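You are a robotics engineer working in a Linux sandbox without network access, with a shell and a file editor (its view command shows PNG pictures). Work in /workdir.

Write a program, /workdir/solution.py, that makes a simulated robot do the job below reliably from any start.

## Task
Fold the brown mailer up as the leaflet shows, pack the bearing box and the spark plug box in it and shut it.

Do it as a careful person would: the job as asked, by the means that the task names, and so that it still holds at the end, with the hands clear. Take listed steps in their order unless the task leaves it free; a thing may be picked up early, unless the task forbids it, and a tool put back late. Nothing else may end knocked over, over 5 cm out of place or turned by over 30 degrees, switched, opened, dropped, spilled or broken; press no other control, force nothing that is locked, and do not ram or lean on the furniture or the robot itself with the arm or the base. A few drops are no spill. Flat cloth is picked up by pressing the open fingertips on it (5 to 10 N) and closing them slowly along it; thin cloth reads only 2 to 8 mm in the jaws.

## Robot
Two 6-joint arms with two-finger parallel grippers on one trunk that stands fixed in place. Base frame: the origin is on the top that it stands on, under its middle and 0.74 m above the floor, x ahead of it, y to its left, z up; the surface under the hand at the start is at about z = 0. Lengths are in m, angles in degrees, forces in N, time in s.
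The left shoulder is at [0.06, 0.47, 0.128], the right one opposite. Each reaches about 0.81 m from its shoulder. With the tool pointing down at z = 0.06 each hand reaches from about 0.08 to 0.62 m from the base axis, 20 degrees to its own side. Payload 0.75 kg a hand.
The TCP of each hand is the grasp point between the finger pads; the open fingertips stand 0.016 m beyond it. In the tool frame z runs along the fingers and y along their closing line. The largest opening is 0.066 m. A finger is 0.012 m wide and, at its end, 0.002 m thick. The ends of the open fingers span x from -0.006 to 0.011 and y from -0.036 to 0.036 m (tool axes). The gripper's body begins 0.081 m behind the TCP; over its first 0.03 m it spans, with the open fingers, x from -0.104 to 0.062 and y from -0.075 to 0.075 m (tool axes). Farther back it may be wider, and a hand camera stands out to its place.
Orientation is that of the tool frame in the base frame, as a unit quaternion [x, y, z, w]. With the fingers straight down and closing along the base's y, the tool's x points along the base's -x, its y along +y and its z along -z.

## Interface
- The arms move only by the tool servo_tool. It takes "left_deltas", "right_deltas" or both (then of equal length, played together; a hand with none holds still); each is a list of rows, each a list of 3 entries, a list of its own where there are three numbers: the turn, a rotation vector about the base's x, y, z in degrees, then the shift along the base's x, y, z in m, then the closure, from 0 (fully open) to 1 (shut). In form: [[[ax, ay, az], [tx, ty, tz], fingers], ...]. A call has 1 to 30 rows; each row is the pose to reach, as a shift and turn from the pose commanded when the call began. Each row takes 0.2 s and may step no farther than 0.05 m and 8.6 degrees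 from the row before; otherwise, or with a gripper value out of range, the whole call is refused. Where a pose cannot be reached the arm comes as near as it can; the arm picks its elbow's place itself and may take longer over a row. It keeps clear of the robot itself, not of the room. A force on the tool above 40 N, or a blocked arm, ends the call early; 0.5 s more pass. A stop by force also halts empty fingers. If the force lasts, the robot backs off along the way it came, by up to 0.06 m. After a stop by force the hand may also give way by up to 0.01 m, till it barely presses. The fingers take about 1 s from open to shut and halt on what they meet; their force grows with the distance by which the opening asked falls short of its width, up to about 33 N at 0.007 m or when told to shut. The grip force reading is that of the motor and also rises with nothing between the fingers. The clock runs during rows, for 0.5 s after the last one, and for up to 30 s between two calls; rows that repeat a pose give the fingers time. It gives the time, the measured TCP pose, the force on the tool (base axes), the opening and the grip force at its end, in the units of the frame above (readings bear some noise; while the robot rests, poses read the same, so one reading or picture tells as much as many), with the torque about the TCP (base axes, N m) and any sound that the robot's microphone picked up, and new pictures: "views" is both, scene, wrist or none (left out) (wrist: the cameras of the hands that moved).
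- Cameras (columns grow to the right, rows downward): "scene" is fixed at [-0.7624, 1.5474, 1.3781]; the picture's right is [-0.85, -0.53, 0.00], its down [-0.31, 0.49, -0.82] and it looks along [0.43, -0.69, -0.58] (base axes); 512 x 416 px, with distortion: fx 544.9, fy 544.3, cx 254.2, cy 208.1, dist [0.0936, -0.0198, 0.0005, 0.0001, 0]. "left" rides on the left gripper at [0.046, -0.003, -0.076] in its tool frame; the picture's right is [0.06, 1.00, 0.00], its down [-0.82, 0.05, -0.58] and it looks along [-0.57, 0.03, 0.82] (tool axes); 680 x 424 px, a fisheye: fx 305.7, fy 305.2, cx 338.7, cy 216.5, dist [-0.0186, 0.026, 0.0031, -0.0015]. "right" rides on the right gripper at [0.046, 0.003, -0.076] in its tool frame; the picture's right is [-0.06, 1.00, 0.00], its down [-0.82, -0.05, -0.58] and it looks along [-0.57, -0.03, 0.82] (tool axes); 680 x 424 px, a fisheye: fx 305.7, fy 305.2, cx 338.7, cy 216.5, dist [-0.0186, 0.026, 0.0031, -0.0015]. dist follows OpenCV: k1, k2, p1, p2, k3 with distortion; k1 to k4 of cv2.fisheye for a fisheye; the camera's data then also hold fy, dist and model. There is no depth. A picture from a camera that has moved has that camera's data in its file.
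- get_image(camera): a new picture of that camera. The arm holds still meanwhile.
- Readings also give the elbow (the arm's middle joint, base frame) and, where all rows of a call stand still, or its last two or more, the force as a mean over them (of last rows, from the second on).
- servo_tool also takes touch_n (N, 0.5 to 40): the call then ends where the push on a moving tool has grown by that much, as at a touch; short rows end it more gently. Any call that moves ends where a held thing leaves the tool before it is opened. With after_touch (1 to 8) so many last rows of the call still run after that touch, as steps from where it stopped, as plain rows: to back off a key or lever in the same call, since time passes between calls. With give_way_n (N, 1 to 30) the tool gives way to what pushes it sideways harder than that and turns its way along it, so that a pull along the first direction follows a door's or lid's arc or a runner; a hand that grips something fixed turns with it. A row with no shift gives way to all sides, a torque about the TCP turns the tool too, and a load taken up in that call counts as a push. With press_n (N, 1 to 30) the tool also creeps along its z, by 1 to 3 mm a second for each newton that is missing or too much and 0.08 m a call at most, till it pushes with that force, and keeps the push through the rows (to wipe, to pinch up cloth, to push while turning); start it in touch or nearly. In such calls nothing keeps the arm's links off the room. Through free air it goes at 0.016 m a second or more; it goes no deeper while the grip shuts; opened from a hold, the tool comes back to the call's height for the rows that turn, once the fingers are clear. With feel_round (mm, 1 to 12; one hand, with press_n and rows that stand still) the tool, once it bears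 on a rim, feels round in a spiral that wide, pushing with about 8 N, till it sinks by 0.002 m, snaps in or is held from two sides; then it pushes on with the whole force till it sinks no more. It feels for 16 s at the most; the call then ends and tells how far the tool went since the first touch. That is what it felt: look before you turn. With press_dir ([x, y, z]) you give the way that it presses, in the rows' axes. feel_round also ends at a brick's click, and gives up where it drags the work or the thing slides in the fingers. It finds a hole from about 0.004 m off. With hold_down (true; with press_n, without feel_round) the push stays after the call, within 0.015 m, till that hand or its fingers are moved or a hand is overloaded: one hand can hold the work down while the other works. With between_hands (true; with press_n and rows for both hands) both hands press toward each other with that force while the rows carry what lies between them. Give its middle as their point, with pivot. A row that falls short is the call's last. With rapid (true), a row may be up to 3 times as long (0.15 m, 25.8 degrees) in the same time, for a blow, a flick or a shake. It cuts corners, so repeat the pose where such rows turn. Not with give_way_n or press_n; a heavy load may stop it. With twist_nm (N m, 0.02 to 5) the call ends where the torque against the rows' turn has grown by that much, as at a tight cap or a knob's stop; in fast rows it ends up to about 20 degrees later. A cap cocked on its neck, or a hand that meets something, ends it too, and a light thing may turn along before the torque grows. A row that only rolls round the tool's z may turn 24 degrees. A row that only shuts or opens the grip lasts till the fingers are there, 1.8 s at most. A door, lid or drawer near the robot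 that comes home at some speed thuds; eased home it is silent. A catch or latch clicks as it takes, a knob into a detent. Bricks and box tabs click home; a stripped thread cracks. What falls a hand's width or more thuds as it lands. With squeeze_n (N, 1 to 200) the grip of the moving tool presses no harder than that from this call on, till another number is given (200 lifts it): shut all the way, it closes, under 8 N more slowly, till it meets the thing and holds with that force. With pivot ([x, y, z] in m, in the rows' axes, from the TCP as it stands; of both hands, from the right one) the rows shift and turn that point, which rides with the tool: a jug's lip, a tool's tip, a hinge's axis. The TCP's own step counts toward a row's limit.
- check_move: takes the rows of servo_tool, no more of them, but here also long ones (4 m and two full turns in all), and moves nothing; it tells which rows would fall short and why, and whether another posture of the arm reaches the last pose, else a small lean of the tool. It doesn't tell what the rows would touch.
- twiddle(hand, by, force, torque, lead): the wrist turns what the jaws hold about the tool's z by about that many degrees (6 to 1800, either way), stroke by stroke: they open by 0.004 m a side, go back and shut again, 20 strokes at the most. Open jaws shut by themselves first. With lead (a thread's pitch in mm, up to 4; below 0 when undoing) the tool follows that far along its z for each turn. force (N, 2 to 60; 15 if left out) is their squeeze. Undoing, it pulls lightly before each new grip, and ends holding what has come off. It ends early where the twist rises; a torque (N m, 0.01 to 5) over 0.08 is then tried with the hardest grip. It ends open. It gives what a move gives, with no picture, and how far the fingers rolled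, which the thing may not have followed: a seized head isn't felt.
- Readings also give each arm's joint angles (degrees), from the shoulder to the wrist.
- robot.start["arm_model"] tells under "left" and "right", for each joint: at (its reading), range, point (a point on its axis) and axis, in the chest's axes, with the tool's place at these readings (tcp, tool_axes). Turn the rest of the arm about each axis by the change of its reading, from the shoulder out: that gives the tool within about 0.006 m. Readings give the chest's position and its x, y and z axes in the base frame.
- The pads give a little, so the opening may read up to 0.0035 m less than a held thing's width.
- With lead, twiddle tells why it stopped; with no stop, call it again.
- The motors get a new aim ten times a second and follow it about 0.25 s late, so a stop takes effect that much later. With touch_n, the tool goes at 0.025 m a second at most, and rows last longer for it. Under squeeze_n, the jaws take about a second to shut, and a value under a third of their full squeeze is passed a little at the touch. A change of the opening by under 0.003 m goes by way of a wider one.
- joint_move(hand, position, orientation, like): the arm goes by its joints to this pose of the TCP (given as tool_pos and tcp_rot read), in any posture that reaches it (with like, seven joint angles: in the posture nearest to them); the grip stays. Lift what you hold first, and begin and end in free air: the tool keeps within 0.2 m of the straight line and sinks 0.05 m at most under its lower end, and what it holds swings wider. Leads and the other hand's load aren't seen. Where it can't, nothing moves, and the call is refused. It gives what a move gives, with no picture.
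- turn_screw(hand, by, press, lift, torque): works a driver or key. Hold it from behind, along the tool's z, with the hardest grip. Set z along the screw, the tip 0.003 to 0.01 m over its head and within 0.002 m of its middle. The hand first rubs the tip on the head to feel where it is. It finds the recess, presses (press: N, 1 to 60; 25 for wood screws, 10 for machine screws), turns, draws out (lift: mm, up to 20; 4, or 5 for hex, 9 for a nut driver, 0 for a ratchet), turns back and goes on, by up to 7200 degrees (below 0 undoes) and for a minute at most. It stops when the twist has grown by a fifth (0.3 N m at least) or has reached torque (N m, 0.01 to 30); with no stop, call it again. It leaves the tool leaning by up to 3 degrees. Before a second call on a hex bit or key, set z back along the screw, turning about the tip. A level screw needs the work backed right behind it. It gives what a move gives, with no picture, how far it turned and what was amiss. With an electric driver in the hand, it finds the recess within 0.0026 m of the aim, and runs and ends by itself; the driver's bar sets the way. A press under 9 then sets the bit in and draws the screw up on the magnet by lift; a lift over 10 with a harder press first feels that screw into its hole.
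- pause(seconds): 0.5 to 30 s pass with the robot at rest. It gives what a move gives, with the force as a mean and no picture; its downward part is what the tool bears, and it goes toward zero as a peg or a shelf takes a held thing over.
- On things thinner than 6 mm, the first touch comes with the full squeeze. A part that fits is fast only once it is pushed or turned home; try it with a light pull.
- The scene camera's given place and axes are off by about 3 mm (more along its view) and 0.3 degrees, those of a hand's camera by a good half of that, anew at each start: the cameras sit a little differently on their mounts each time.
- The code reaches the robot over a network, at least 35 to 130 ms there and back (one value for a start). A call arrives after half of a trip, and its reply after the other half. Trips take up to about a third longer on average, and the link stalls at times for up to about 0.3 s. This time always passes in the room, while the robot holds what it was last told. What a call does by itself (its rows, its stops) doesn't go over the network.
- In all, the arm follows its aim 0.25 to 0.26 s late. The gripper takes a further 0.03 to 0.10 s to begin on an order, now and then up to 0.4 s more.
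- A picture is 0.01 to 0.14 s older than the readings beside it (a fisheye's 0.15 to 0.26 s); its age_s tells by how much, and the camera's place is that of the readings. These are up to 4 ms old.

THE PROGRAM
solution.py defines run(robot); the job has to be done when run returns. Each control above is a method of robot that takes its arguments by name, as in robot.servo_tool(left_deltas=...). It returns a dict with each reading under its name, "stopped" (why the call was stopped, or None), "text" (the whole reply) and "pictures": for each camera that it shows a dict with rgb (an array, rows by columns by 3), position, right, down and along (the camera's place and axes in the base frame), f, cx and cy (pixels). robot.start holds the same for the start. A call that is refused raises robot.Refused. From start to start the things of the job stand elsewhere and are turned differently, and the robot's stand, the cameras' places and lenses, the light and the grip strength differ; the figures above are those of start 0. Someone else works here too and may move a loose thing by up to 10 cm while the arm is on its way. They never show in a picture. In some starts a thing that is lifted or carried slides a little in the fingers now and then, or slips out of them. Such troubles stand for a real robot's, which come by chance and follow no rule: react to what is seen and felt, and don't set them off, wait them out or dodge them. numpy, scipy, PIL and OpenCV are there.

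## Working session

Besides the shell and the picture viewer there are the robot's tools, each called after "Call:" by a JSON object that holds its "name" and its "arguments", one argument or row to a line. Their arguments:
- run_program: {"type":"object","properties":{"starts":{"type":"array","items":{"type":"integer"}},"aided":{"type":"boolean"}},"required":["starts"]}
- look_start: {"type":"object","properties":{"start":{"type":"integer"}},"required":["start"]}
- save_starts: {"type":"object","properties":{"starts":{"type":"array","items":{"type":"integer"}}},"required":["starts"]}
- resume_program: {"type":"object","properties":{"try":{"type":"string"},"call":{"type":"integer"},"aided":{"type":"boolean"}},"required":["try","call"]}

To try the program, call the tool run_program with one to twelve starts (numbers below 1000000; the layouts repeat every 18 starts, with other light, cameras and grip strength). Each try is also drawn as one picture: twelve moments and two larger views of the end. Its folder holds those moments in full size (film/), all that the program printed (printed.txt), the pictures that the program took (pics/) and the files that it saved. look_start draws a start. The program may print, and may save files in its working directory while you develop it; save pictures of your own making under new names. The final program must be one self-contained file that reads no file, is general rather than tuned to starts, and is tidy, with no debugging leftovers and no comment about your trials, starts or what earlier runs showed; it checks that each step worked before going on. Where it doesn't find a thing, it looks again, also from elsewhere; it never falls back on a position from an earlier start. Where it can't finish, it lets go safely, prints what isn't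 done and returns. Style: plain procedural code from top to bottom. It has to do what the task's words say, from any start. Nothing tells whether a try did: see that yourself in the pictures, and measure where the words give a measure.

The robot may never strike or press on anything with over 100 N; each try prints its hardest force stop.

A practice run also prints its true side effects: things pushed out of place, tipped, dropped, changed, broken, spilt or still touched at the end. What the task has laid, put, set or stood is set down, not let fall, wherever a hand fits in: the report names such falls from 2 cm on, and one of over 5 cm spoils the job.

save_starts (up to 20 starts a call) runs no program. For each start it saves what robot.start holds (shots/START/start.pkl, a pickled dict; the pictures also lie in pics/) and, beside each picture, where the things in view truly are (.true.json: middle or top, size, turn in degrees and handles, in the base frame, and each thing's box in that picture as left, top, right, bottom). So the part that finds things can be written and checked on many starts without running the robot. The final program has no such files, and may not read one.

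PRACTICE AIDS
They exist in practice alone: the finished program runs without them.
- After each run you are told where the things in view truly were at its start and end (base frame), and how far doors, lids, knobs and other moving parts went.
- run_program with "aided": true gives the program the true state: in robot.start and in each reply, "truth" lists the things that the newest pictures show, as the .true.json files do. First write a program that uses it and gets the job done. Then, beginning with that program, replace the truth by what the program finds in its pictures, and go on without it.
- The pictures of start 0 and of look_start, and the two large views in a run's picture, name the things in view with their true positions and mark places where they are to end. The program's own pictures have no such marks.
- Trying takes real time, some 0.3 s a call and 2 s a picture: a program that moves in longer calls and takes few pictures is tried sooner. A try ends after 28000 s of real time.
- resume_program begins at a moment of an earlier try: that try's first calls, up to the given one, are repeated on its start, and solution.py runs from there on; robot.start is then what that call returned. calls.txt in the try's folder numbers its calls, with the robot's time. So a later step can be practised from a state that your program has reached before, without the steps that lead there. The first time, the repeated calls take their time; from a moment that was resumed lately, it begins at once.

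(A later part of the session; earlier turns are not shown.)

```bash
cd /workdir; cat src/32_mailer_sight.py src/33_box_sight.py
```

```text
# ---------------------------------------------------------------- the mailer in pictures
# A guess is one array: the mailer's x, y and turn, its flaps' angles, and corrections to each picture's joint angles.

FLAPS = list(PANELS)[1:]
ANGLES = slice(3, 3 + len(FLAPS))


def list_edges():
    """Points along all outlines, each with its panel's number, the way out and the length that it stands for."""
    rows = []
    for number, (_, _, _, outline) in enumerate(PANELS.values()):
        outline = np.array(outline, float)
        sense = np.sign(cv2.contourArea(np.float32(outline), True))
        for a, b in zip(outline, np.roll(outline, -1, axis=0)):
            count = int(np.linalg.norm(b - a) / 7.01)
            rows += [(number, *a + (b - a) * (k + 0.5) / count, *unit(b - a)[::-1] * (sense, -sense))
                     for k in range(count)]
    rows = np.array(rows)
    return rows[:, 0].astype(int), np.insert(rows[:, 1:3], 2, CARD / 2, axis=1), np.insert(rows[:, 3:], 2, 0, axis=1)


def draw_blank():
    """The flat blank at two dots a millimetre, each dot holding its panel's number."""
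    chart = np.full((1200, 1200), 255, np.uint8)
    for number, (_, _, _, outline) in enumerate(PANELS.values()):
        cv2.fillPoly(chart, [np.int32(np.round(np.multiply(outline, 2) + 600))], number)
    return chart


EDGE_PANEL, EDGE_POINT, EDGE_OUT = list_edges()
CHART = draw_blank()
OUTLINES = [np.concatenate([np.linspace((*a, CARD / 2), (*b, CARD / 2), int(np.hypot(*np.subtract(a, b)) / 30) + 1, False)
                            for a, b in zip(outline, outline[1:] + outline[:1])]) for _, _, _, outline in PANELS.values()]


def panel_at(points):
    """The numbers of the panels at these points (mm) of the flat blank."""
    u, v = np.moveaxis(np.clip(2 * points[..., :2] + 600.5, 0, 1199).astype(int), -1, 0)
    return CHART[v, u]


def guess_now(pictures):
    M = S["M"]
    return np.r_[M[:2, 3], np.arctan2(M[1, 0], M[0, 0]), [S["angles"][flap] for flap in FLAPS], np.zeros(6 * len(pictures))]


def lying_at(x, y, heading):
    return frame(turn(Z * heading), (x, y, 0))


def unfold_guess(pictures, guess):
    """The panels' frames and the cameras' poses in the mailer's frame (mm)."""
    cameras = []
    for picture, correction in zip(pictures, guess[ANGLES.stop:].reshape(-1, 6)):
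        arm = S[picture["camera"]]
        pose = forward(arm, picture["q"] + arm["offset"] + correction)[0] @ arm["mount"]
        cameras.append(inverse(lying_at(*guess[:3])) @ pose)
        cameras[-1][:3, 3] *= 1000
    return np.array(list(panel_frames(dict(zip(FLAPS, guess[ANGLES]))).values())), cameras


def moved_with(frames, points):
    return np.einsum("nij,nj->ni", frames[:, :3, :3], points) + frames[:, :3, 3]


def first_hit(frames, eye, points):
    """How far (mm) beyond each point the ray from the eye through it first meets card."""
    begin = np.einsum("kji,kj->ki", frames[:, :3, :3], eye - frames[:, :3, 3])[:, None]
    rays = (points - eye) @ frames[:, :3, :3]
    share = (np.array([0.3, CARD - 0.3])[:, None, None] - begin[..., 2]) / (rays[..., 2] + 1e-9)
    hit = (panel_at(begin[..., :2] + share[..., None] * rays[..., :2]) == np.arange(len(frames))[:, None]) & (share > 0)
    return (np.where(hit, share, 9).min(axis=(0, 1)) - 1) * np.linalg.norm(points - eye, axis=1)


def visible_edges(picture, frames, camera):
    """The edges that should show in a picture, where card ends or hides card that lies farther off."""
    T, eye = frames[EDGE_PANEL], camera[:3, 3]
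    middle, out = moved_with(T, EDGE_POINT), np.einsum("nij,nj->ni", T[:, :3, :3], EDGE_OUT)
    along = np.cross(T[:, :3, 2], out)
    aside = np.cross(along, middle - eye)
    aside *= (np.sign((aside * out).sum(axis=1)) / np.linalg.norm(aside, axis=1))[:, None]
    flat = EDGE_POINT + np.outer(np.sign((aside * T[:, :3, 2]).sum(axis=1)), Z * CARD / 2)
    points = moved_with(T, flat)
    before, behind = first_hit(frames, eye, np.vstack([points - 0.7 * aside, points + 2.5 * aside])).reshape(2, -1)
    keep = (before > -9) & (behind > 9)
    pixels, ahead, beside = project(picture, camera, np.array([points, points + along, points + aside])[:, keep])
    normals = normals_of(pixels, ahead)
    normals *= np.sign(((beside - pixels) * normals).sum(axis=1))[:, None]
    return dict(panel=EDGE_PANEL[keep], flat=flat[keep], pixels=pixels, normals=normals, alone=behind[keep] > 300,
                length=7 * np.linalg.norm(ahead - pixels, axis=1))


def covered(picture, frames, camera):
    """The votes of the pixels that the mailer should cover."""
    mask = np.zeros(picture["votes"].shape, np.uint8)
    pixels = project(picture, camera, np.concatenate([apply(T, outline) for T, outline in zip(frames, OUTLINES)]))
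    for outline in np.split(np.int32(8 * pixels), np.cumsum([len(outline) for outline in OUTLINES])[:-1]):
        cv2.fillPoly(mask, [outline], 1, shift=3)
    return picture["votes"][mask > 0]


def shading_steps(picture, edges, steps):
    """How sharply the light changes, within card, at these steps across each edge."""
    lights, votes = ([across(picture[key], edges["pixels"], edges["normals"], steps + side * width) for side in (-1, 1)]
                     for key, width in (("light", 1.5), ("votes", 3)))
    return np.abs(lights[0] - lights[1]) * (np.minimum(*votes) > 0.5)


def merit(pictures, guess, with_edges):
    """How well a guess explains the pictures, in pixels."""
    frames, cameras = unfold_guess(pictures, guess)
    total = 0
    for picture, camera in zip(pictures, cameras):
        total += covered(picture, frames, camera).sum()
        if with_edges:
            edges = visible_edges(picture, frames, camera)
            sharp = shading_steps(picture, edges, np.array([-3, -1.5, 0, 1.5])).max(axis=1)
            total += 8 * ((np.minimum(sharp / 0.2, 1) - 0.4) * (sharp > 0) * edges["length"] * ~edges["alone"]).sum()
    return total


def best_of(pictures, guess, changes, with_edges=False):
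    return max((guess + change for change in changes), key=lambda guess: merit(pictures, guess, with_edges))


def climb(pictures, guess, ways, sizes):
    """Shift a guess along these ways, in ever smaller steps, while it covers more card."""
    best = merit(pictures, guess, False)
    for size in sizes:
        for way in [*ways] * 2:
            for step in (size * way, -size * way):
                while (better := merit(pictures, guess + step, False)) > best:
                    guess, best = guess + step, better
    return guess


def match_edges(picture, frames, camera, reach):
    """The visible edges with the pixels at which they are found, and the trust put in each."""
    edges, steps = visible_edges(picture, frames, camera), np.arange(-reach, reach + 0.1, 0.5)
    red, votes = ([across(picture[key], edges["pixels"], edges["normals"], steps + side * width) for side in (-1, 1)]
                  for key, width in (("red", 1), ("votes", 3.5)))
    ends = (red[0] - red[1]) / 20 * (votes[0] > 0.5) * (votes[1] < -0.5)
    strength = np.where(edges["alone"][:, None], ends, shading_steps(picture, edges, steps) * 2)
    off, height = peaks(strength * np.exp(-0.5 * (steps / reach) ** 2), steps)
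    edges.update(found=edges["pixels"] + edges["normals"] * off[:, None], off=off,
                 trust=(height > 0.2) * np.where(edges["alone"], 0.6, 0.2))
    return edges


def refine(pictures, guess, likely, spread, reaches):
    """Fit a guess to the edges found within each of these reaches (pixels) in turn."""
    def misses(guess):
        frames, cameras = unfold_guess(pictures, guess)
        return np.concatenate([
            ((project(picture, camera, moved_with(frames[edges["panel"]], edges["flat"])) - edges["found"])
             * edges["normals"]).sum(axis=1) * edges["trust"] for picture, camera, edges in zip(pictures, cameras, matches)])

    for reach in reaches:
        frames, cameras = unfold_guess(pictures, guess)
        matches = [match_edges(picture, frames, camera, reach) for picture, camera in zip(pictures, cameras)]
        guess = fit(misses, guess, likely, spread, reach / 8)
    return guess, matches


def placing_ways(guess):
    """Changes of a guess by a millimetre, or by as much turn about the blank's middle."""
    ways = np.zeros((3, len(guess)))
    middle = turn(Z * guess[2]) @ MIDDLE
    ways[:, :3] = np.array([(1, 0, 0), (0, 1, 0), (6 * middle[1], -6 * middle[0], 6)]) / 1000
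    return ways


def search_widely(pictures, guess, turns):
    """The best place for the mailer, from seeds all over the bench in front of the robot."""
    seeds = []
    for heading in guess[2] + np.radians(turns):
        places = [np.r_[np.subtract((x, y), (turn(Z * heading) @ MIDDLE)[:2]), heading, guess[3:]]
                  for x in np.arange(0.05, 0.4, 0.06) for y in np.arange(-0.18, 0.2, 0.06)]
        seed = best_of(pictures, 0, places)
        seeds.append(climb(pictures, seed, placing_ways(seed), (20, 8)))
    return best_of(pictures, 0, seeds)


def place_camera(picture):
    """Where the camera of a picture of the flat blank was, however far off its arm's readings are."""
    likely = guess_now([picture])
    spread = np.r_[np.zeros(ANGLES.stop), np.radians([3, 2, 2, 3, 3, 3])]
    guess = climb([picture], likely, np.diag(spread)[ANGLES.stop:], (0.6, 0.3, 0.15))
    guess, (edges,) = refine([picture], guess, likely, 3 * spread, (24, 16, 10, 6, 3, 3))
    picture["seen from"] = unfold_guess([picture], guess)[1][0]
    return ((edges["trust"] > 0) & (np.abs(edges["off"]) < 1)).sum() > max(50, 0.8 * (edges["trust"] > 0).sum())


def locate_blank(pictures):
    S["M"] = lying_at(0, 0, 0)
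    S["M"] = lying_at(*search_widely(pictures, guess_now(pictures), np.arange(0, 360, 30))[:3])
    return any(map(place_camera, pictures))


def fit_offsets(pictures):
    """Find how far each joint's reading is off, and where the blank lies, from pictures taken in different postures.
    Tell whether the pictures agree."""
    marks = np.array([(u, v, 0) for u in (-100, 100) for v in (-60, 140)])

    def misses(values):
        found = []
        for picture in pictures:
            arm, offset = S[picture["camera"]], values[3:].reshape(2, 6)[HANDS.index(picture["camera"])]
            camera = forward(arm, picture["q"] + offset)[0] @ arm["mount"]
            found.append(1000 * apply(inverse(camera) @ lying_at(*values[:3]), marks / 1000)
                         - apply(inverse(picture["seen from"]), marks))
        return np.ravel(found) / 2

    values = likely = np.r_[guess_now([])[:3], np.zeros(12)]
    for tolerance in (20, 5, 2):
        values = fit(misses, values, likely, np.r_[0.1, 0.1, 0.3, np.radians([1.2, 1, 1, 2.5, 2.5, 2.5] * 2)], tolerance)
    if np.abs(misses(values)).max() > 2.5:
        return False
    S["M"] = lying_at(*values[:3])
    for hand, offset in zip(HANDS, values[3:].reshape(2, 6)):
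        S[hand]["offset"] = offset
        S[hand]["goal"] = forward(S[hand], S[hand]["wanted"] + offset)[0]
    return True


def bending_way(guess, changes):
    way = np.zeros(len(guess))
    way[ANGLES] = [changes.get(flap, 0) for flap in FLAPS]
    return way


def scan_flaps(pictures, guess, flaps, changes, doubt):
    """Try these changes (degrees) on each flap in turn: with the flaps that hang on it, and with those turning back."""
    for flap in flaps:
        angle = guess[ANGLES][FLAPS.index(flap)]
        child = next((other for other in flaps if PANELS[other][0] == flap and "ear" not in other), None)
        for counter in (0, 1.5) if child else (0,):
            way = bending_way(guess, {flap: 1, child: -counter})
            tried = [change for change in changes if -20 * (PANELS[flap][0] != "base") - 1 < angle + change < 130]
            change = max(tried + [0], key=lambda change: merit(pictures, guess + change * way, True) - doubt * abs(change) ** 0.7)
            guess, angle = guess + change * way, angle + change
    return guess


def fit_mailer(pictures, guess, moved):
    """Fit the mailer, starting from a guess. Keep the result and say so if it agrees with the pictures."""
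    frames = unfold_guess([], guess)[0]
    tilted = [flap for flap, T in zip(FLAPS, frames[1:]) if T[2, 2] < 0.998]
    loose = [flap for flap in FLAPS if flap not in S["fast"] and (flap in tilted or flap in moved and "top" not in flap)]
    guess = scan_flaps(pictures, guess, [flap for flap in loose if flap in moved], np.arange(-96, 97, 6), 15)
    guess = climb(pictures, guess, placing_ways(guess), (4, 2))
    guess = scan_flaps(pictures, guess, loose, (-14, -8, -4, 4, 8, 14), 30)
    spread = np.r_[0.02, 0.02, 0.1, [6.0 * (flap in loose) for flap in FLAPS], np.full(6 * len(pictures), 0.004)]
    guess, matches = refine(pictures, guess, guess, spread, (10, 6, 4, 3))
    frames, cameras = unfold_guess(pictures, guess)
    votes = np.concatenate([covered(picture, frames, camera) for picture, camera in zip(pictures, cameras)])
    close = np.concatenate([np.abs(edges["off"][edges["alone"] & (edges["trust"] > 0)]) < 1.2 for edges in matches])
    if (votes < 0).sum() > 0.07 * (votes > 0).sum() or close.sum() < max(50 * len(pictures), 0.8 * len(close)):
        return False
    S.update(M=lying_at(*guess[:3]), angles=dict(zip(FLAPS, guess[ANGLES])))
    return True


def follow_mailer(pictures, expected):
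    guess = guess_now(pictures)
    hoped = bending_way(guess, {flap: angle - S["angles"][flap] for flap, angle in expected.items()})
    guess = climb(pictures, guess + hoped, placing_ways(guess), (8, 3))
    if hoped.any():
        guess = best_of(pictures, guess, np.outer(np.arange(-1, 0.35, 0.1), hoped), True)
    return fit_mailer(pictures, guess, expected)


def recover_mailer(pictures, expected):
    """Seek the mailer all over the bench."""
    guess = guess_now(pictures)
    hoped = bending_way(guess, {flap: angle - S["angles"][flap] for flap, angle in expected.items()})
    guess = best_of(pictures, 0, [search_widely(pictures, guess + share * hoped, np.arange(-60, 61, 30)) for share in (0, 1)])
    guess = scan_flaps(pictures, guess, [flap for flap in expected if flap not in S["fast"]], np.arange(-96, 97, 8), 40)
    return fit_mailer(pictures, climb(pictures, guess, placing_ways(guess), (8, 3)), expected)


# ---------------------------------------------------------------- the two boxes in pictures

BOXES = {"bearing box": np.array([0.052, 0.052, 0.018]), "spark plug box": np.array([0.088, 0.024, 0.021])}


def box_corners(name, T, margin=0):
    corners = np.array([(x, y, z) for z in (0, 1) for x in (-0.5, 0.5) for y in (-0.5, 0.5)])
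    return apply(T, corners * (BOXES[name] + np.multiply(margin, (2, 2, 1))))


def box_outline(name, T, picture, margin=0):
    return cv2.convexHull(np.float32(project(picture, picture["pose"], box_corners(name, T, margin))))


def patches_of(name, picture):
    """The outlines of what has this box's colour: blue for the bearing, yellow for the spark plug."""
    red, green, blue = np.moveaxis(np.log(picture["colours"]), -1, 0)
    if name == "bearing box":
        coloured = (blue - green > 0.16) & (blue - red > 0.3)
    else:
        coloured = (green - blue > 0.42 + red - green) & (np.abs(red - green - 0.07) < 0.18) & (green > np.log(35))
    patches = []
    for glare in (np.inf, 170, 140, 115):       # what is brighter than this may have had its colour washed out
        mask = np.uint8(coloured | (green > np.log(glare)))
        mask = cv2.morphologyEx(cv2.medianBlur(mask, 3), cv2.MORPH_CLOSE, np.ones((7, 7)))
        for outline in cv2.findContours(mask, cv2.RETR_EXTERNAL, cv2.CHAIN_APPROX_SIMPLE)[0]:
            x, y, width, height = cv2.boundingRect(outline)
            if 350 < cv2.contourArea(outline) < 4 * coloured[y:y + height, x:x + width].sum():
                patches.append(cv2.convexHull(np.float32(outline)))
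    return patches


def point_under(picture, pixel, height):
    """The point at this height that shows at a pixel."""
    lens = np.array([(picture["f"], 0, picture["cx"]), (0, picture["fy"], picture["cy"]), (0, 0, 1)])
    flat = cv2.fisheye.undistortPoints(np.reshape(pixel, (1, 1, 2)).astype(float), lens, np.array(picture["dist"]))
    ray = picture["pose"][:3, :3] @ [*flat.ravel(), 1]
    return picture["pose"][:3, 3] + ray * (height - picture["pose"][2, 3]) / min(ray[2], -1e-3)


def fit_box(name, picture, patch):
    """The pose at which a box looks most like a patch, and the share of their pixels that the two have in common."""
    def unlike(values):
        outline = box_outline(name, lying_at(*values * (0.001, 0.001, 0.03)), picture)
        common = cv2.intersectConvexConvex(outline, patch)[0]
        return -common / (cv2.contourArea(outline) + cv2.contourArea(patch) - common)

    x, y, _ = 1000 * point_under(picture, cv2.minAreaRect(patch)[0], BOXES[name][2] / 2)
    if not (-150 < x < 480 and abs(y) < 580):
        return 0, None
    begin = min((np.array([x, y, heading]) for heading in range(0, 105, 5)), key=unlike)
    best = minimize(unlike, begin, method="Nelder-Mead",
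                    options=dict(initial_simplex=begin + 3 * np.eye(4, 3), xatol=0.1, fatol=1e-3))
    return -best.fun, lying_at(*best.x * (0.001, 0.001, 0.03))


def find_box(name, pictures):
    """Note where a box lies if these pictures show all of it, and tell whether they do."""
    found = [(cv2.contourArea(patch), *fit_box(name, picture, patch))
             for picture in pictures for patch in patches_of(name, picture)]
    found = [option for option in found if option[1] > 0.8]
    if found:
        S[name] = max(found, key=lambda option: option[0] * option[1] ** 8)[2]
    return bool(found)


def shows_in_place(name, picture):
    """Whether a box's colour fills a good part of the place where it should be."""
    outline = box_outline(name, S[name], picture)
    return any(cv2.intersectConvexConvex(outline, patch)[0] > 0.4 * cv2.contourArea(outline) for patch in patches_of(name, picture))
```

```bash
cd /workdir; cat src/35_look.py src/40_hands.py; cat dev/fault.py dev/b.sh dev/hooks.py
```

```text
# ---------------------------------------------------------------- looking

EYE = (0.15, 0.23, 0.27)                       # for the left hand; the right one mirrors it
VIEWS = [(EYE, 0), ((0.27, 0.25, 0.3), 15), ((0.12, 0.2, 0.33), -20)]
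CALIBRATION_EYES = [(EYE, 0), ((0.29, 0.21, 0.22), 25), ((0.2, 0.22, 0.17), -35), ((0.12, 0.2, 0.21), 40)]
BOX_VIEWS = [((0.13, 0.28, 0.3), (0.25, 0.3, 0)), ((0.22, 0.26, 0.3), (0.05, 0.28, 0)), (EYE, (0.25, 0.02, 0)),
             ((0.2, 0.38, 0.28), (0.3, 0.42, 0)), ((0.16, 0.2, 0.3), (0.02, 0.14, 0))]


def own_side(hand, point):
    return np.multiply(point, (1, -SIDE[hand], 1))


def viewing(hand, eye, target, roll=0):
    """The tool's pose when its camera looks from eye at target."""
    along = unit(target - eye)
    down = unit(Z - along * along[2])
    R = np.column_stack([np.cross(down, along), down, along]) @ turn(Z * np.radians(roll) * SIDE[hand])
    return frame(R, eye) @ inverse(S[hand]["mount"])


def take_pictures(eye, targets, roll=0):
    """A picture by each hand's camera, from this eye on its own side, toward its target."""
    poses = [viewing(hand, own_side(hand, eye), target, roll) for hand, target in zip(HANDS, targets)]
    play({hand: route(hand, pose, OPEN_WIDTH) for hand, pose in zip(HANDS, poses)}, rest=1)
    return [photograph(hand) for hand in HANDS]


def photograph(hand):
    picture = S["robot"].get_image(camera=hand)["pictures"][hand]
    S[hand].setdefault("balance", balance_for(picture["rgb"]))
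    return sort_pixels(dict(picture, camera=hand, q=S[hand]["q"], pose=where(hand) @ S[hand]["mount"]))


def look(expected=None, spot=(0, 10, 30)):
    """Measure where the mailer lies and how its flaps stand. Those in expected have just been moved to about these angles."""
    for eye, roll in VIEWS:
        pictures = take_pictures(eye, [apply(S["M"], np.divide(spot, 1000))] * 2, roll)
        if follow_mailer(pictures, expected or {}) or recover_mailer(pictures, expected or {}):
            return
    if not recover_mailer(pictures, dict(S["angles"])):
        raise Failed("the mailer is not seen in any shape that it should have")


def look_again():
    """Look, and doubt the flaps that were last worked on."""
    look({flap: S["angles"][flap] for flap in S["worked"]})


def calibrate():
    """Find the flat blank, and by it how far the arms' readings and the cameras' mounts are off."""
    for eye, roll in VIEWS * 2:
        if not locate_blank(take_pictures(eye, [X * 0.16] * 2, roll)):
            continue
        pictures = []
        for eye, roll in CALIBRATION_EYES:
            pictures += take_pictures(eye, [apply(S["M"], MIDDLE)] * 2, roll)
        for number, hand in enumerate(HANDS):
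            fit_mount(hand, pictures[number::2])
        pictures = list(filter(place_camera, pictures))
        if len(pictures) > 5 and fit_offsets(pictures):
            return
    raise Failed("the flat mailer is not seen")


def find_boxes(names=BOXES):
    missing = list(names)
    for eye, target in BOX_VIEWS:
        pictures = take_pictures(eye, [own_side(hand, target) for hand in HANDS])
        missing = [name for name in missing if not find_box(name, pictures)]
        if not missing:
            return
    raise Failed("not seen: the " + " and the ".join(missing))


def look_at_box(name, hand, just_put=False):
    picture = photograph(hand)
    if not (find_box(name, [picture]) or just_put and shows_in_place(name, picture)):
        find_boxes([name])


# ---------------------------------------------------------------- poses about the mailer (mm, degrees, its frame)

def other(hand):
    return HANDS[hand == "left"]


def pointing(hand, out, back, camera):
    """A tool pointing down whose body leans to the hand's own side and to the back.
    Its camera stands at a bearing from that side toward the back."""
    s, bearing = SIDE[hand], np.radians(camera)
    along = [-s * np.tan(np.radians(out)), -np.tan(np.radians(back)), -1]
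    return tool_pose(np.zeros(3), along, np.array([s * np.cos(bearing), np.sin(bearing), 0]))[:3, :3]


def facing(out, lean, camera, pitch=0):
    """A tool pointing down whose fingers close along out. It leans toward out and pitches away from its camera."""
    across = np.cross(Z, out)
    R = tool_pose(np.zeros(3), -out * np.tan(np.radians(lean)) - Z, across * np.sign(across @ camera))[:3, :3]
    return R @ turn(Y * np.radians(pitch))


def tip_at(point, R, toward=-Z, opening=0.0, base=None):
    """The pose whose fingertips reach just to this point in the direction toward."""
    half = np.array([5.75, opening * 500 + 2, 0])
    middle = np.asarray(point, float) - toward * (np.abs(toward @ R) @ half)
    return (S["M"] if base is None else base) @ frame(R, (middle - R @ [2.75, 0, 1000 * TIP]) / 1000)


def finger_at(point, R, side, opening):
    """The pose that has the end of the finger on this side at the point."""
    end = [2.75, np.sign(side @ R[:, 1]) * (opening * 500 + 1), 1000 * TIP]
    return S["M"] @ frame(R, (np.asarray(point, float) - R @ end) / 1000)


def backed(pose, by):
    return pose @ frame(p=-Z * by / 1000)


def above(hand, pose, height):
    """This far (mm) back from a pose, and not so near the arm's own foot that the elbow must lean back."""
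    pose = backed(pose, height)
    away = (pose[:3, 3] - S[hand]["points"][0]) * (1, 1, 0)
    return frame(p=unit(away) * max(0, 0.19 - np.linalg.norm(away)) * height / 100) @ pose


def raised(pose, by):
    return frame(p=Z * by / 1000) @ pose


def pushing(pose, force):
    """A stop at which the fingertips exert this force (N)."""
    return pose, S["M"][:3, :3] @ force


def flap_frame(flap, changes):
    """Where a flap lies when these angles differ from those last seen."""
    return panel_frames({**S["angles"], **changes})[flap]


def side_angles(hand, outer, top, inner):
    return {hand + " outer wall": outer, hand + " wall top": top, hand + " inner wall": inner}


def push_stop(flap, spot, changes, R, force, off=0):
    """The stop at which the shut fingertips push on a spot of a flap's outer face, or stand off it."""
    T = flap_frame(flap, changes)
    return pushing(tip_at(apply(T, [*spot, -off]), R, T[:3, 2]), T[:3, 2] * force)


def finger_stop(flap, spot, changes, R, side, opening, force, off=0):
    """The stop at which one of the open fingers pushes on a spot of a flap's outer face, or stands off it."""
    T = flap_frame(flap, changes)
    return (*pushing(finger_at(apply(T, [*spot, -off]), R, side, opening), T[:3, 2] * force), opening)


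def hook_stop(flap, edge, out, changes, R, force, depth=18):
    """The stop at which a finger reaches so deep under a flap's edge: on its pad, or with its end on the face."""
    T = flap_frame(flap, changes)
    way = R[:, 2] if R[:, 2] @ T[:3, 2] < 0 else T[:3, :3] @ -out
    opening = np.interp(T[2, 2], (0.3, 0.7), (0.03, 0.064))
    return (*pushing(finger_at(apply(T, [*edge, 0]) + way * depth, R, out, opening), T[:3, 2] * force), opening)


def wall_stop(hand, v, z, pitch, force=0, lean=0, opening=0.0095, u=94.8):
    """The stop at which the fingers straddle a side wall, the outer one at u, and press downward."""
    s = SIDE[hand]
    return pushing(finger_at((s * u, v, z), facing(s * X, lean, Y, pitch), s * X, opening), -Z * force)


def flap_grasp(hand, flap, spot, changes, slant):
    """The pose that has a flap of the lid between the fingers, which point toward the lid's crease and inward."""
    s, slant, T = SIDE[hand], np.radians(slant), flap_frame(flap, changes)
    R = T[:3, :3] @ tool_pose(np.zeros(3), [-s * np.sin(slant), -np.cos(slant), 0], s * X)[:3, :3]
    return S["M"] @ frame(R, (apply(T, [*spot, CARD / 2]) - R @ [2.75, 0, 1000 * TIP]) / 1000)


# ---------------------------------------------------------------- holding the mailer and letting go

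def hold_down(hand, point, R, force=18, opening=0.0):
    pose = tip_at(point, R, opening=opening)
    travel(hand, backed(pose, 100), opening)
    move(hand, backed(pose, 10), step=0.015)
    settle(hand)
    move(hand, pose, pushing(pose, -Z * force), step=0.003)


def hold_base(hand):
    hold_down(hand, (27 * SIDE[hand], 2, CARD), pointing(hand, 19, -18, 98))


def hold_flat_side(hand):
    hold_down(hand, (150 * SIDE[hand], 0, CARD), pointing(hand, 44, 0, 0), opening=0.064)


def let_go(hand, by=100):
    pose = S[hand]["goal"]
    play({hand: fill(hand, [pose, raised(pose, 8)], 0.004)})
    move(hand, backed(raised(pose, 8), by), step=0.02)


def hold_wall(hand):
    """Pinch this hand's finished side wall and press it on the bench."""
    pose = wall_stop(hand, -25, 44, 16)[0]
    travel(hand, raised(pose, 76), 0.04)
    move(hand, pose, step=0.012)
    settle(hand)
    move(hand, pose, opening=0.0, rest=4)
    move(hand, pushing(pose, -Z * 10), step=0.003)


def release_wall(hand):
    pose = S[hand]["goal"]
    move(hand, pose)
    move(hand, pose, opening=0.035, rest=4)
    move(hand, raised(pose, 75), step=0.015)


def step_away(hand, way, by):
    move(hand, frame(p=S["M"][:3, :3] @ unit(way) * by / 1000) @ S[hand]["goal"], step=0.008)


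def withdraw():
    """Slacken both hands, part their fingers and draw them back out of the work."""
    for hand in HANDS:
        start_afresh(hand)
    for hand in HANDS:
        for way in (partial(above, hand), raised):
            pose = raised(S[hand]["goal"], 4)
            try:
                move(hand, pose, step=0.002, opening=S[hand]["opening"])
                move(hand, pose, opening=min(max(S[hand]["opening"] + 0.01, 0.025), OPEN_WIDTH), rest=3)
                move(hand, way(pose, 110 if pose[2, 3] < 0.16 else 50 * (pose[2, 3] < 0.22)), step=0.012)
                break
            except Failed as trouble:
                print("drawing back:", trouble)
DONE=set()
def once(k):
    if k in DONE: return False
    DONE.add(k); log('FAULT',k); return True
def rng(): return np.random.default_rng(int(abs(S['robot'].start['left_tool_pos'][0])*1e4+S['robot'].start['pictures']['left']['rgb'].sum()%1000))
_set_down=set_down
def set_down(name,hand,pose):
    if in_mailer(pose) and once('set'):
        move(hand,backed(pose,25),step=0.01,carrying=True); take_up_again({hand:0}); raise Failed('fault')
    _set_down(name,hand,pose)
_bend=bend
def bend(flap,*a):
    if flap=='right lid wing' and once('shift'):
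        r=rng(); d=np.array([r.uniform(-.03,.05),r.choice([-1,1])*r.uniform(.04,.07),0]); an=r.uniform(-.3,.3); log('   by',d,np.degrees(an))
        h='left' if d[1]>0 else 'right'; M=S['M']; goal=frame(turn(Z*an)@M[:3,:3],M[:3,3]+d)
        try:
            hold_wall(h); pose=S[h]['goal']; move(h,pose,goal@inverse(M)@pose,step=0.006); release_wall(h)
        except Failed as e: log(e); withdraw()
        look()
    _bend(flap,*a)
_finger_stop=finger_stop; SPOIL=[False]
def finger_stop(flap,spot,changes,*a):
    if SPOIL[0] and flap=='tuck flap' and changes['tuck flap']>70: changes={**changes,'tuck flap':SPOIL[0]}
    return _finger_stop(flap,spot,changes,*a)
_shut_lid=shut_lid
def shut_lid():
    SPOIL[0]=once('shut') and rng().choice([60,72,84]); log('   tuck',SPOIL[0]); _shut_lid()
#!/bin/bash
# b.sh extra files...
cd /workdir; cat src/*.py dev/devlib.py "$@" dev/main.py | python3 dev/hooks.py > solution.py; python3 -m py_compile solution.py
import sys
def hooked(s):
    s=s.replace("    if (votes < 0).sum() > 0.07","    S['fit']=(guess,(votes < 0).sum() / (votes > 0).sum(),close.sum(),len(close))\n    if (votes < 0).sum() > 0.07")
    return s.replace("    found = [option for option in found if","    S['found']=found\n    found = [option for option in found if")
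if __name__=='__main__': sys.stdout.write(hooked(sys.stdin.read()))
```

```bash
cd /workdir; cat src/*.py > solution.py; python3 -m py_compile solution.py && wc solution.py; mkdir -p old/s085; cp src/*.py old/s085/
```

```text
 1759  9815 77850 solution.py
```

Call:
{"name": "run_program", "arguments": {
  "starts": [72,73,74,75,76,77,78,79,80,81,82,83]
}}

```text
start 72: the program ran to its end; ended at 1393 s after 516 calls; force stops 0; side effects: none; picture: runs/085_start72/film.png
truly, at the start (base frame, m): brown mailer middle [0.187, 0.042, 0.002], turned -97.0 degrees; bearing box middle [0.244, -0.221, 0.009], turned 7.0 degrees; brown mailer inside top [0.191, 0.041, 0.003], turned -97.0 degrees; spark plug box middle [0.025, 0.25, 0.011], turned 33.0 degrees; brown mailer right lid wing middle [0.348, -0.084, 0.002], turned to 0.0 degrees (shut 90.0, open 0.0); brown mailer lid middle [0.361, 0.021, 0.002], turned to -0.0 degrees (shut 90.0, open 0.0); brown mailer right back ear middle [0.259, -0.083, 0.002], turned to 0.0 degrees (shut 90.0, open 0.0); brown mailer back wall middle [0.275, 0.031, 0.002], turned to -0.0 degrees (shut 90.0, open 0.0); brown mailer tuck flap middle [0.443, 0.011, 0.002], turned to -0.0 degrees (shut 90.0, open 0.0); mailer leaflet middle [0.574, -0.048, 0.133], turned -93.0 degrees; brown mailer right outer wall middle [0.172, -0.082, 0.002], turned to -0.0 degrees (shut 90.0, open 0.0); brown mailer right wall top middle [0.168, -0.117, 0.002], turned to 0.0 degrees (shut 90.0, open 0.0); brown mailer left lid wing middle [0.374, 0.125, 0.002], turned to 0.0 degrees (shut 90.0, open 0.0); brown mailer left back ear middle [0.287, 0.145, 0.002], turned to 0.0 degrees (shut 90.0, open 0.0); brown mailer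 right inner wall middle [0.164, -0.151, 0.002], turned to 0.0 degrees (shut 90.0, open 0.0); brown mailer left wall top middle [0.207, 0.2, 0.002], turned to 0.0 degrees (shut 90.0, open 0.0)
truly, at the end (base frame, m): brown mailer left wall top middle [0.261, 0.089, 0.065], turned to 82.6 degrees (shut 90.0, open 0.0); brown mailer right wall top middle [0.251, -0.092, 0.065], turned to 83.9 degrees (shut 90.0, open 0.0); brown mailer left outer wall middle [0.261, 0.092, 0.033], turned to 89.6 degrees (shut 90.0, open 0.0); brown mailer right outer wall middle [0.251, -0.095, 0.033], turned to 89.6 degrees (shut 90.0, open 0.0); brown mailer left lid wing middle [0.262, 0.079, 0.039], turned to 93.9 degrees (shut 90.0, open 0.0); brown mailer left inner wall middle [0.26, 0.085, 0.034], turned to 96.7 degrees (shut 90.0, open 0.0); brown mailer right lid wing middle [0.254, -0.082, 0.039], turned to 93.8 degrees (shut 90.0, open 0.0); brown mailer right inner wall middle [0.251, -0.088, 0.034], turned to 95.4 degrees (shut 90.0, open 0.0); brown mailer lid middle [0.257, -0.002, 0.062], turned to 92.4 degrees (shut 90.0, open 0.0); brown mailer front wall middle [0.199, 0.002, 0.033], turned to 89.1 degrees (shut 90.0, open 0.0); brown mailer tuck flap middle [0.203, 0.001, 0.032], turned to 87.1 degrees (shut 90.0, open 0.0); brown mailer back wall middle [0.312, -0.005, 0.033], turned to 89.9 degrees (shut 90.0, open 0.0); mailer leaflet middle [0.574, -0.048, 0.133], turned -93.0 degrees
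truly, parts that move: brown mailer right lid wing turns from 90 (shut) to 0 (open) degrees: 0 at the start, 0 to 162.8 on the way, 93.8 at the end; brown mailer lid turns from 90 (shut) to 0 (open) degrees: -0 at the start, -12.4 to 92.5 on the way, 92.4 at the end; brown mailer right back ear turns from 90 (shut) to 0 (open) degrees: 0 at the start, -21.8 to 150.3 on the way, 89.5 at the end; brown mailer back wall turns from 90 (shut) to 0 (open) degrees: -0 at the start, -0 to 145.7 on the way, 89.9 at the end; brown mailer tuck flap turns from 90 (shut) to 0 (open) degrees: -0 at the start, -0.1 to 122.8 on the way, 87.1 at the end; brown mailer right outer wall turns from 90 (shut) to 0 (open) degrees: -0 at the start, -0.1 to 90.5 on the way, 89.6 at the end; brown mailer right wall top turns from 90 (shut) to 0 (open) degrees: 0 at the start, -0.4 to 98.4 on the way, 83.9 at the end; brown mailer left lid wing turns from 90 (shut) to 0 (open) degrees: 0 at the start, -0.4 to 160.9 on the way, 93.9 at the end
The mailer is folded, packed and shut.

start 73: the program ran to its end; ended at 1361 s after 526 calls; force stops 0; side effects: none; picture: runs/085_start73/film.png
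truly, at the start (base frame, m): brown mailer middle [0.131, -0.087, 0.002], turned -85.0 degrees; bearing box middle [0.259, -0.439, 0.009], turned -12.0 degrees; brown mailer inside top [0.135, -0.087, 0.003], turned -85.0 degrees; spark plug box middle [0.105, 0.268, 0.011], turned -83.0 degrees; brown mailer right back ear middle [0.227, -0.195, 0.002], turned to 0.0 degrees (shut 90.0, open 0.0); brown mailer right inner wall middle [0.147, -0.281, 0.002], turned to 0.0 degrees (shut 90.0, open 0.0); brown mailer right lid wing middle [0.314, -0.178, 0.002], turned to 0.0 degrees (shut 90.0, open 0.0); brown mailer right wall top middle [0.144, -0.247, 0.002], turned to 0.0 degrees (shut 90.0, open 0.0); brown mailer right outer wall middle [0.141, -0.212, 0.002], turned to -0.0 degrees (shut 90.0, open 0.0); brown mailer back wall middle [0.219, -0.08, 0.002], turned to -0.0 degrees (shut 90.0, open 0.0); brown mailer lid middle [0.305, -0.073, 0.002], turned to -0.0 degrees (shut 90.0, open 0.0); brown mailer right front ear middle [0.054, -0.209, 0.002], turned to -0.0 degrees (shut 90.0, open 0.0); brown mailer tuck flap middle [0.388, -0.067, 0.002], turned to -0.0 degrees (shut 90.0, open 0.0); workshop manual middle [0.555, -0.43, 0.009], turned -84.0 degrees
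truly, at the end (base frame, m): brown mailer left wall top middle [0.255, 0.102, 0.065], turned to 81.1 degrees (shut 90.0, open 0.0); brown mailer right wall top middle [0.25, -0.079, 0.065], turned to 82.5 degrees (shut 90.0, open 0.0); brown mailer left outer wall middle [0.255, 0.105, 0.033], turned to 89.6 degrees (shut 90.0, open 0.0); brown mailer left lid wing middle [0.255, 0.091, 0.039], turned to 94.6 degrees (shut 90.0, open 0.0); brown mailer left inner wall middle [0.254, 0.098, 0.035], turned to 98.2 degrees (shut 90.0, open 0.0); brown mailer right outer wall middle [0.25, -0.082, 0.033], turned to 89.6 degrees (shut 90.0, open 0.0); brown mailer right lid wing middle [0.251, -0.069, 0.039], turned to 94.9 degrees (shut 90.0, open 0.0); brown mailer right inner wall middle [0.251, -0.075, 0.034], turned to 96.8 degrees (shut 90.0, open 0.0); brown mailer lid middle [0.253, 0.011, 0.062], turned to 91.1 degrees (shut 90.0, open 0.0); brown mailer front wall middle [0.196, 0.013, 0.033], turned to 89.1 degrees (shut 90.0, open 0.0); brown mailer tuck flap middle [0.199, 0.013, 0.032], turned to 88.5 degrees (shut 90.0, open 0.0); brown mailer back wall middle [0.308, 0.01, 0.033], turned to 91.2 degrees (shut 90.0, open 0.0); mailer leaflet middle [0.542, -0.014, 0.133], turned -92.0 degrees
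truly, parts that move: brown mailer right back ear turns from 90 (shut) to 0 (open) degrees: 0 at the start, -26.8 to 149.8 on the way, 89.5 at the end; brown mailer right inner wall turns from 90 (shut) to 0 (open) degrees: 0 at the start, 0 to 106.1 on the way, 96.8 at the end; brown mailer right lid wing turns from 90 (shut) to 0 (open) degrees: 0 at the start, 0 to 162.2 on the way, 94.9 at the end; brown mailer right wall top turns from 90 (shut) to 0 (open) degrees: 0 at the start, -0.5 to 98.5 on the way, 82.5 at the end; brown mailer right outer wall turns from 90 (shut) to 0 (open) degrees: -0 at the start, -0.2 to 90.5 on the way, 89.6 at the end; brown mailer back wall turns from 90 (shut) to 0 (open) degrees: -0 at the start, -0 to 147.4 on the way, 91.2 at the end; brown mailer lid turns from 90 (shut) to 0 (open) degrees: -0 at the start, -12.7 to 91.2 on the way, 91.1 at the end; brown mailer right front ear turns from 90 (shut) to 0 (open) degrees: -0 at the start, -27.9 to 157.6 on the way, 89.5 at the end
The mailer is folded, packed and shut.

start 74: the program ran to its end; ended at 1450 s after 559 calls; force stops 0; side effects: none; picture: runs/085_start74/film.png
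truly, at the start (base frame, m): brown mailer middle [0.179, 0.071, 0.002], turned 113.0 degrees; bearing box middle [0.228, 0.32, 0.009], turned -46.0 degrees; brown mailer inside top [0.175, 0.07, 0.003], turned 113.0 degrees; spark plug box middle [0.179, -0.283, 0.011], turned 137.0 degrees; brown mailer left front ear middle [0.304, -0.001, 0.002], turned to -0.0 degrees (shut 90.0, open 0.0); brown mailer left wall top middle [0.242, -0.076, 0.002], turned to 0.0 degrees (shut 90.0, open 0.0); brown mailer left inner wall middle [0.255, -0.107, 0.002], turned to 0.0 degrees (shut 90.0, open 0.0); brown mailer left outer wall middle [0.228, -0.044, 0.002], turned to -0.0 degrees (shut 90.0, open 0.0); brown mailer front wall middle [0.26, 0.106, 0.002], turned to 0.0 degrees (shut 90.0, open 0.0); brown mailer left back ear middle [0.144, -0.068, 0.002], turned to 0.0 degrees (shut 90.0, open 0.0); brown mailer right front ear middle [0.214, 0.211, 0.002], turned to -0.0 degrees (shut 90.0, open 0.0); brown mailer back wall middle [0.098, 0.037, 0.002], turned to -0.0 degrees (shut 90.0, open 0.0); brown mailer right outer wall middle [0.13, 0.186, 0.002], turned to -0.0 degrees (shut 90.0, open 0.0); brown mailer left lid wing middle [0.059, -0.094, 0.002], turned to 0.0 degrees (shut 90.0, open 0.0); brown mailer right wall top middle [0.117, 0.219, 0.002], turned to 0.0 degrees (shut 90.0, open 0.0); brown mailer right inner wall middle [0.103, 0.25, 0.002], turned to 0.0 degrees (shut 90.0, open 0.0)
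truly, at the end (base frame, m): brown mailer right wall top middle [0.252, -0.092, 0.065], turned to 84.0 degrees (shut 90.0, open 0.0); brown mailer left wall top middle [0.261, 0.088, 0.065], turned to 80.8 degrees (shut 90.0, open 0.0); brown mailer right outer wall middle [0.252, -0.095, 0.033], turned to 89.6 degrees (shut 90.0, open 0.0); brown mailer left outer wall middle [0.262, 0.091, 0.033], turned to 89.6 degrees (shut 90.0, open 0.0); brown mailer left lid wing middle [0.262, 0.079, 0.039], turned to 91.8 degrees (shut 90.0, open 0.0); brown mailer right lid wing middle [0.254, -0.083, 0.039], turned to 92.4 degrees (shut 90.0, open 0.0); brown mailer left inner wall middle [0.261, 0.084, 0.035], turned to 98.5 degrees (shut 90.0, open 0.0); brown mailer right inner wall middle [0.252, -0.088, 0.034], turned to 95.3 degrees (shut 90.0, open 0.0); brown mailer lid middle [0.257, -0.002, 0.062], turned to 91.5 degrees (shut 90.0, open 0.0); brown mailer front wall middle [0.2, 0.001, 0.033], turned to 89.1 degrees (shut 90.0, open 0.0); brown mailer tuck flap middle [0.203, 0.001, 0.032], turned to 88.1 degrees (shut 90.0, open 0.0); brown mailer back wall middle [0.313, -0.005, 0.033], turned to 90.8 degrees (shut 90.0, open 0.0)
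truly, parts that move: brown mailer left front ear turns from 90 (shut) to 0 (open) degrees: -0 at the start, -27.9 to 151.1 on the way, 89.5 at the end; brown mailer left wall top turns from 90 (shut) to 0 (open) degrees: 0 at the start, -0.5 to 97.9 on the way, 80.8 at the end; brown mailer left inner wall turns from 90 (shut) to 0 (open) degrees: 0 at the start, 0 to 109.8 on the way, 98.5 at the end; brown mailer left outer wall turns from 90 (shut) to 0 (open) degrees: -0 at the start, -0.5 to 90.4 on the way, 89.6 at the end; brown mailer front wall turns from 90 (shut) to 0 (open) degrees: 0 at the start, 0 to 147 on the way, 89.1 at the end; brown mailer left back ear turns from 90 (shut) to 0 (open) degrees: 0 at the start, -22.2 to 150.9 on the way, 89.5 at the end; brown mailer right front ear turns from 90 (shut) to 0 (open) degrees: -0 at the start, -27.9 to 151.5 on the way, 89.5 at the end; brown mailer back wall turns from 90 (shut) to 0 (open) degrees: -0 at the start, -0 to 145.8 on the way, 90.8 at the end
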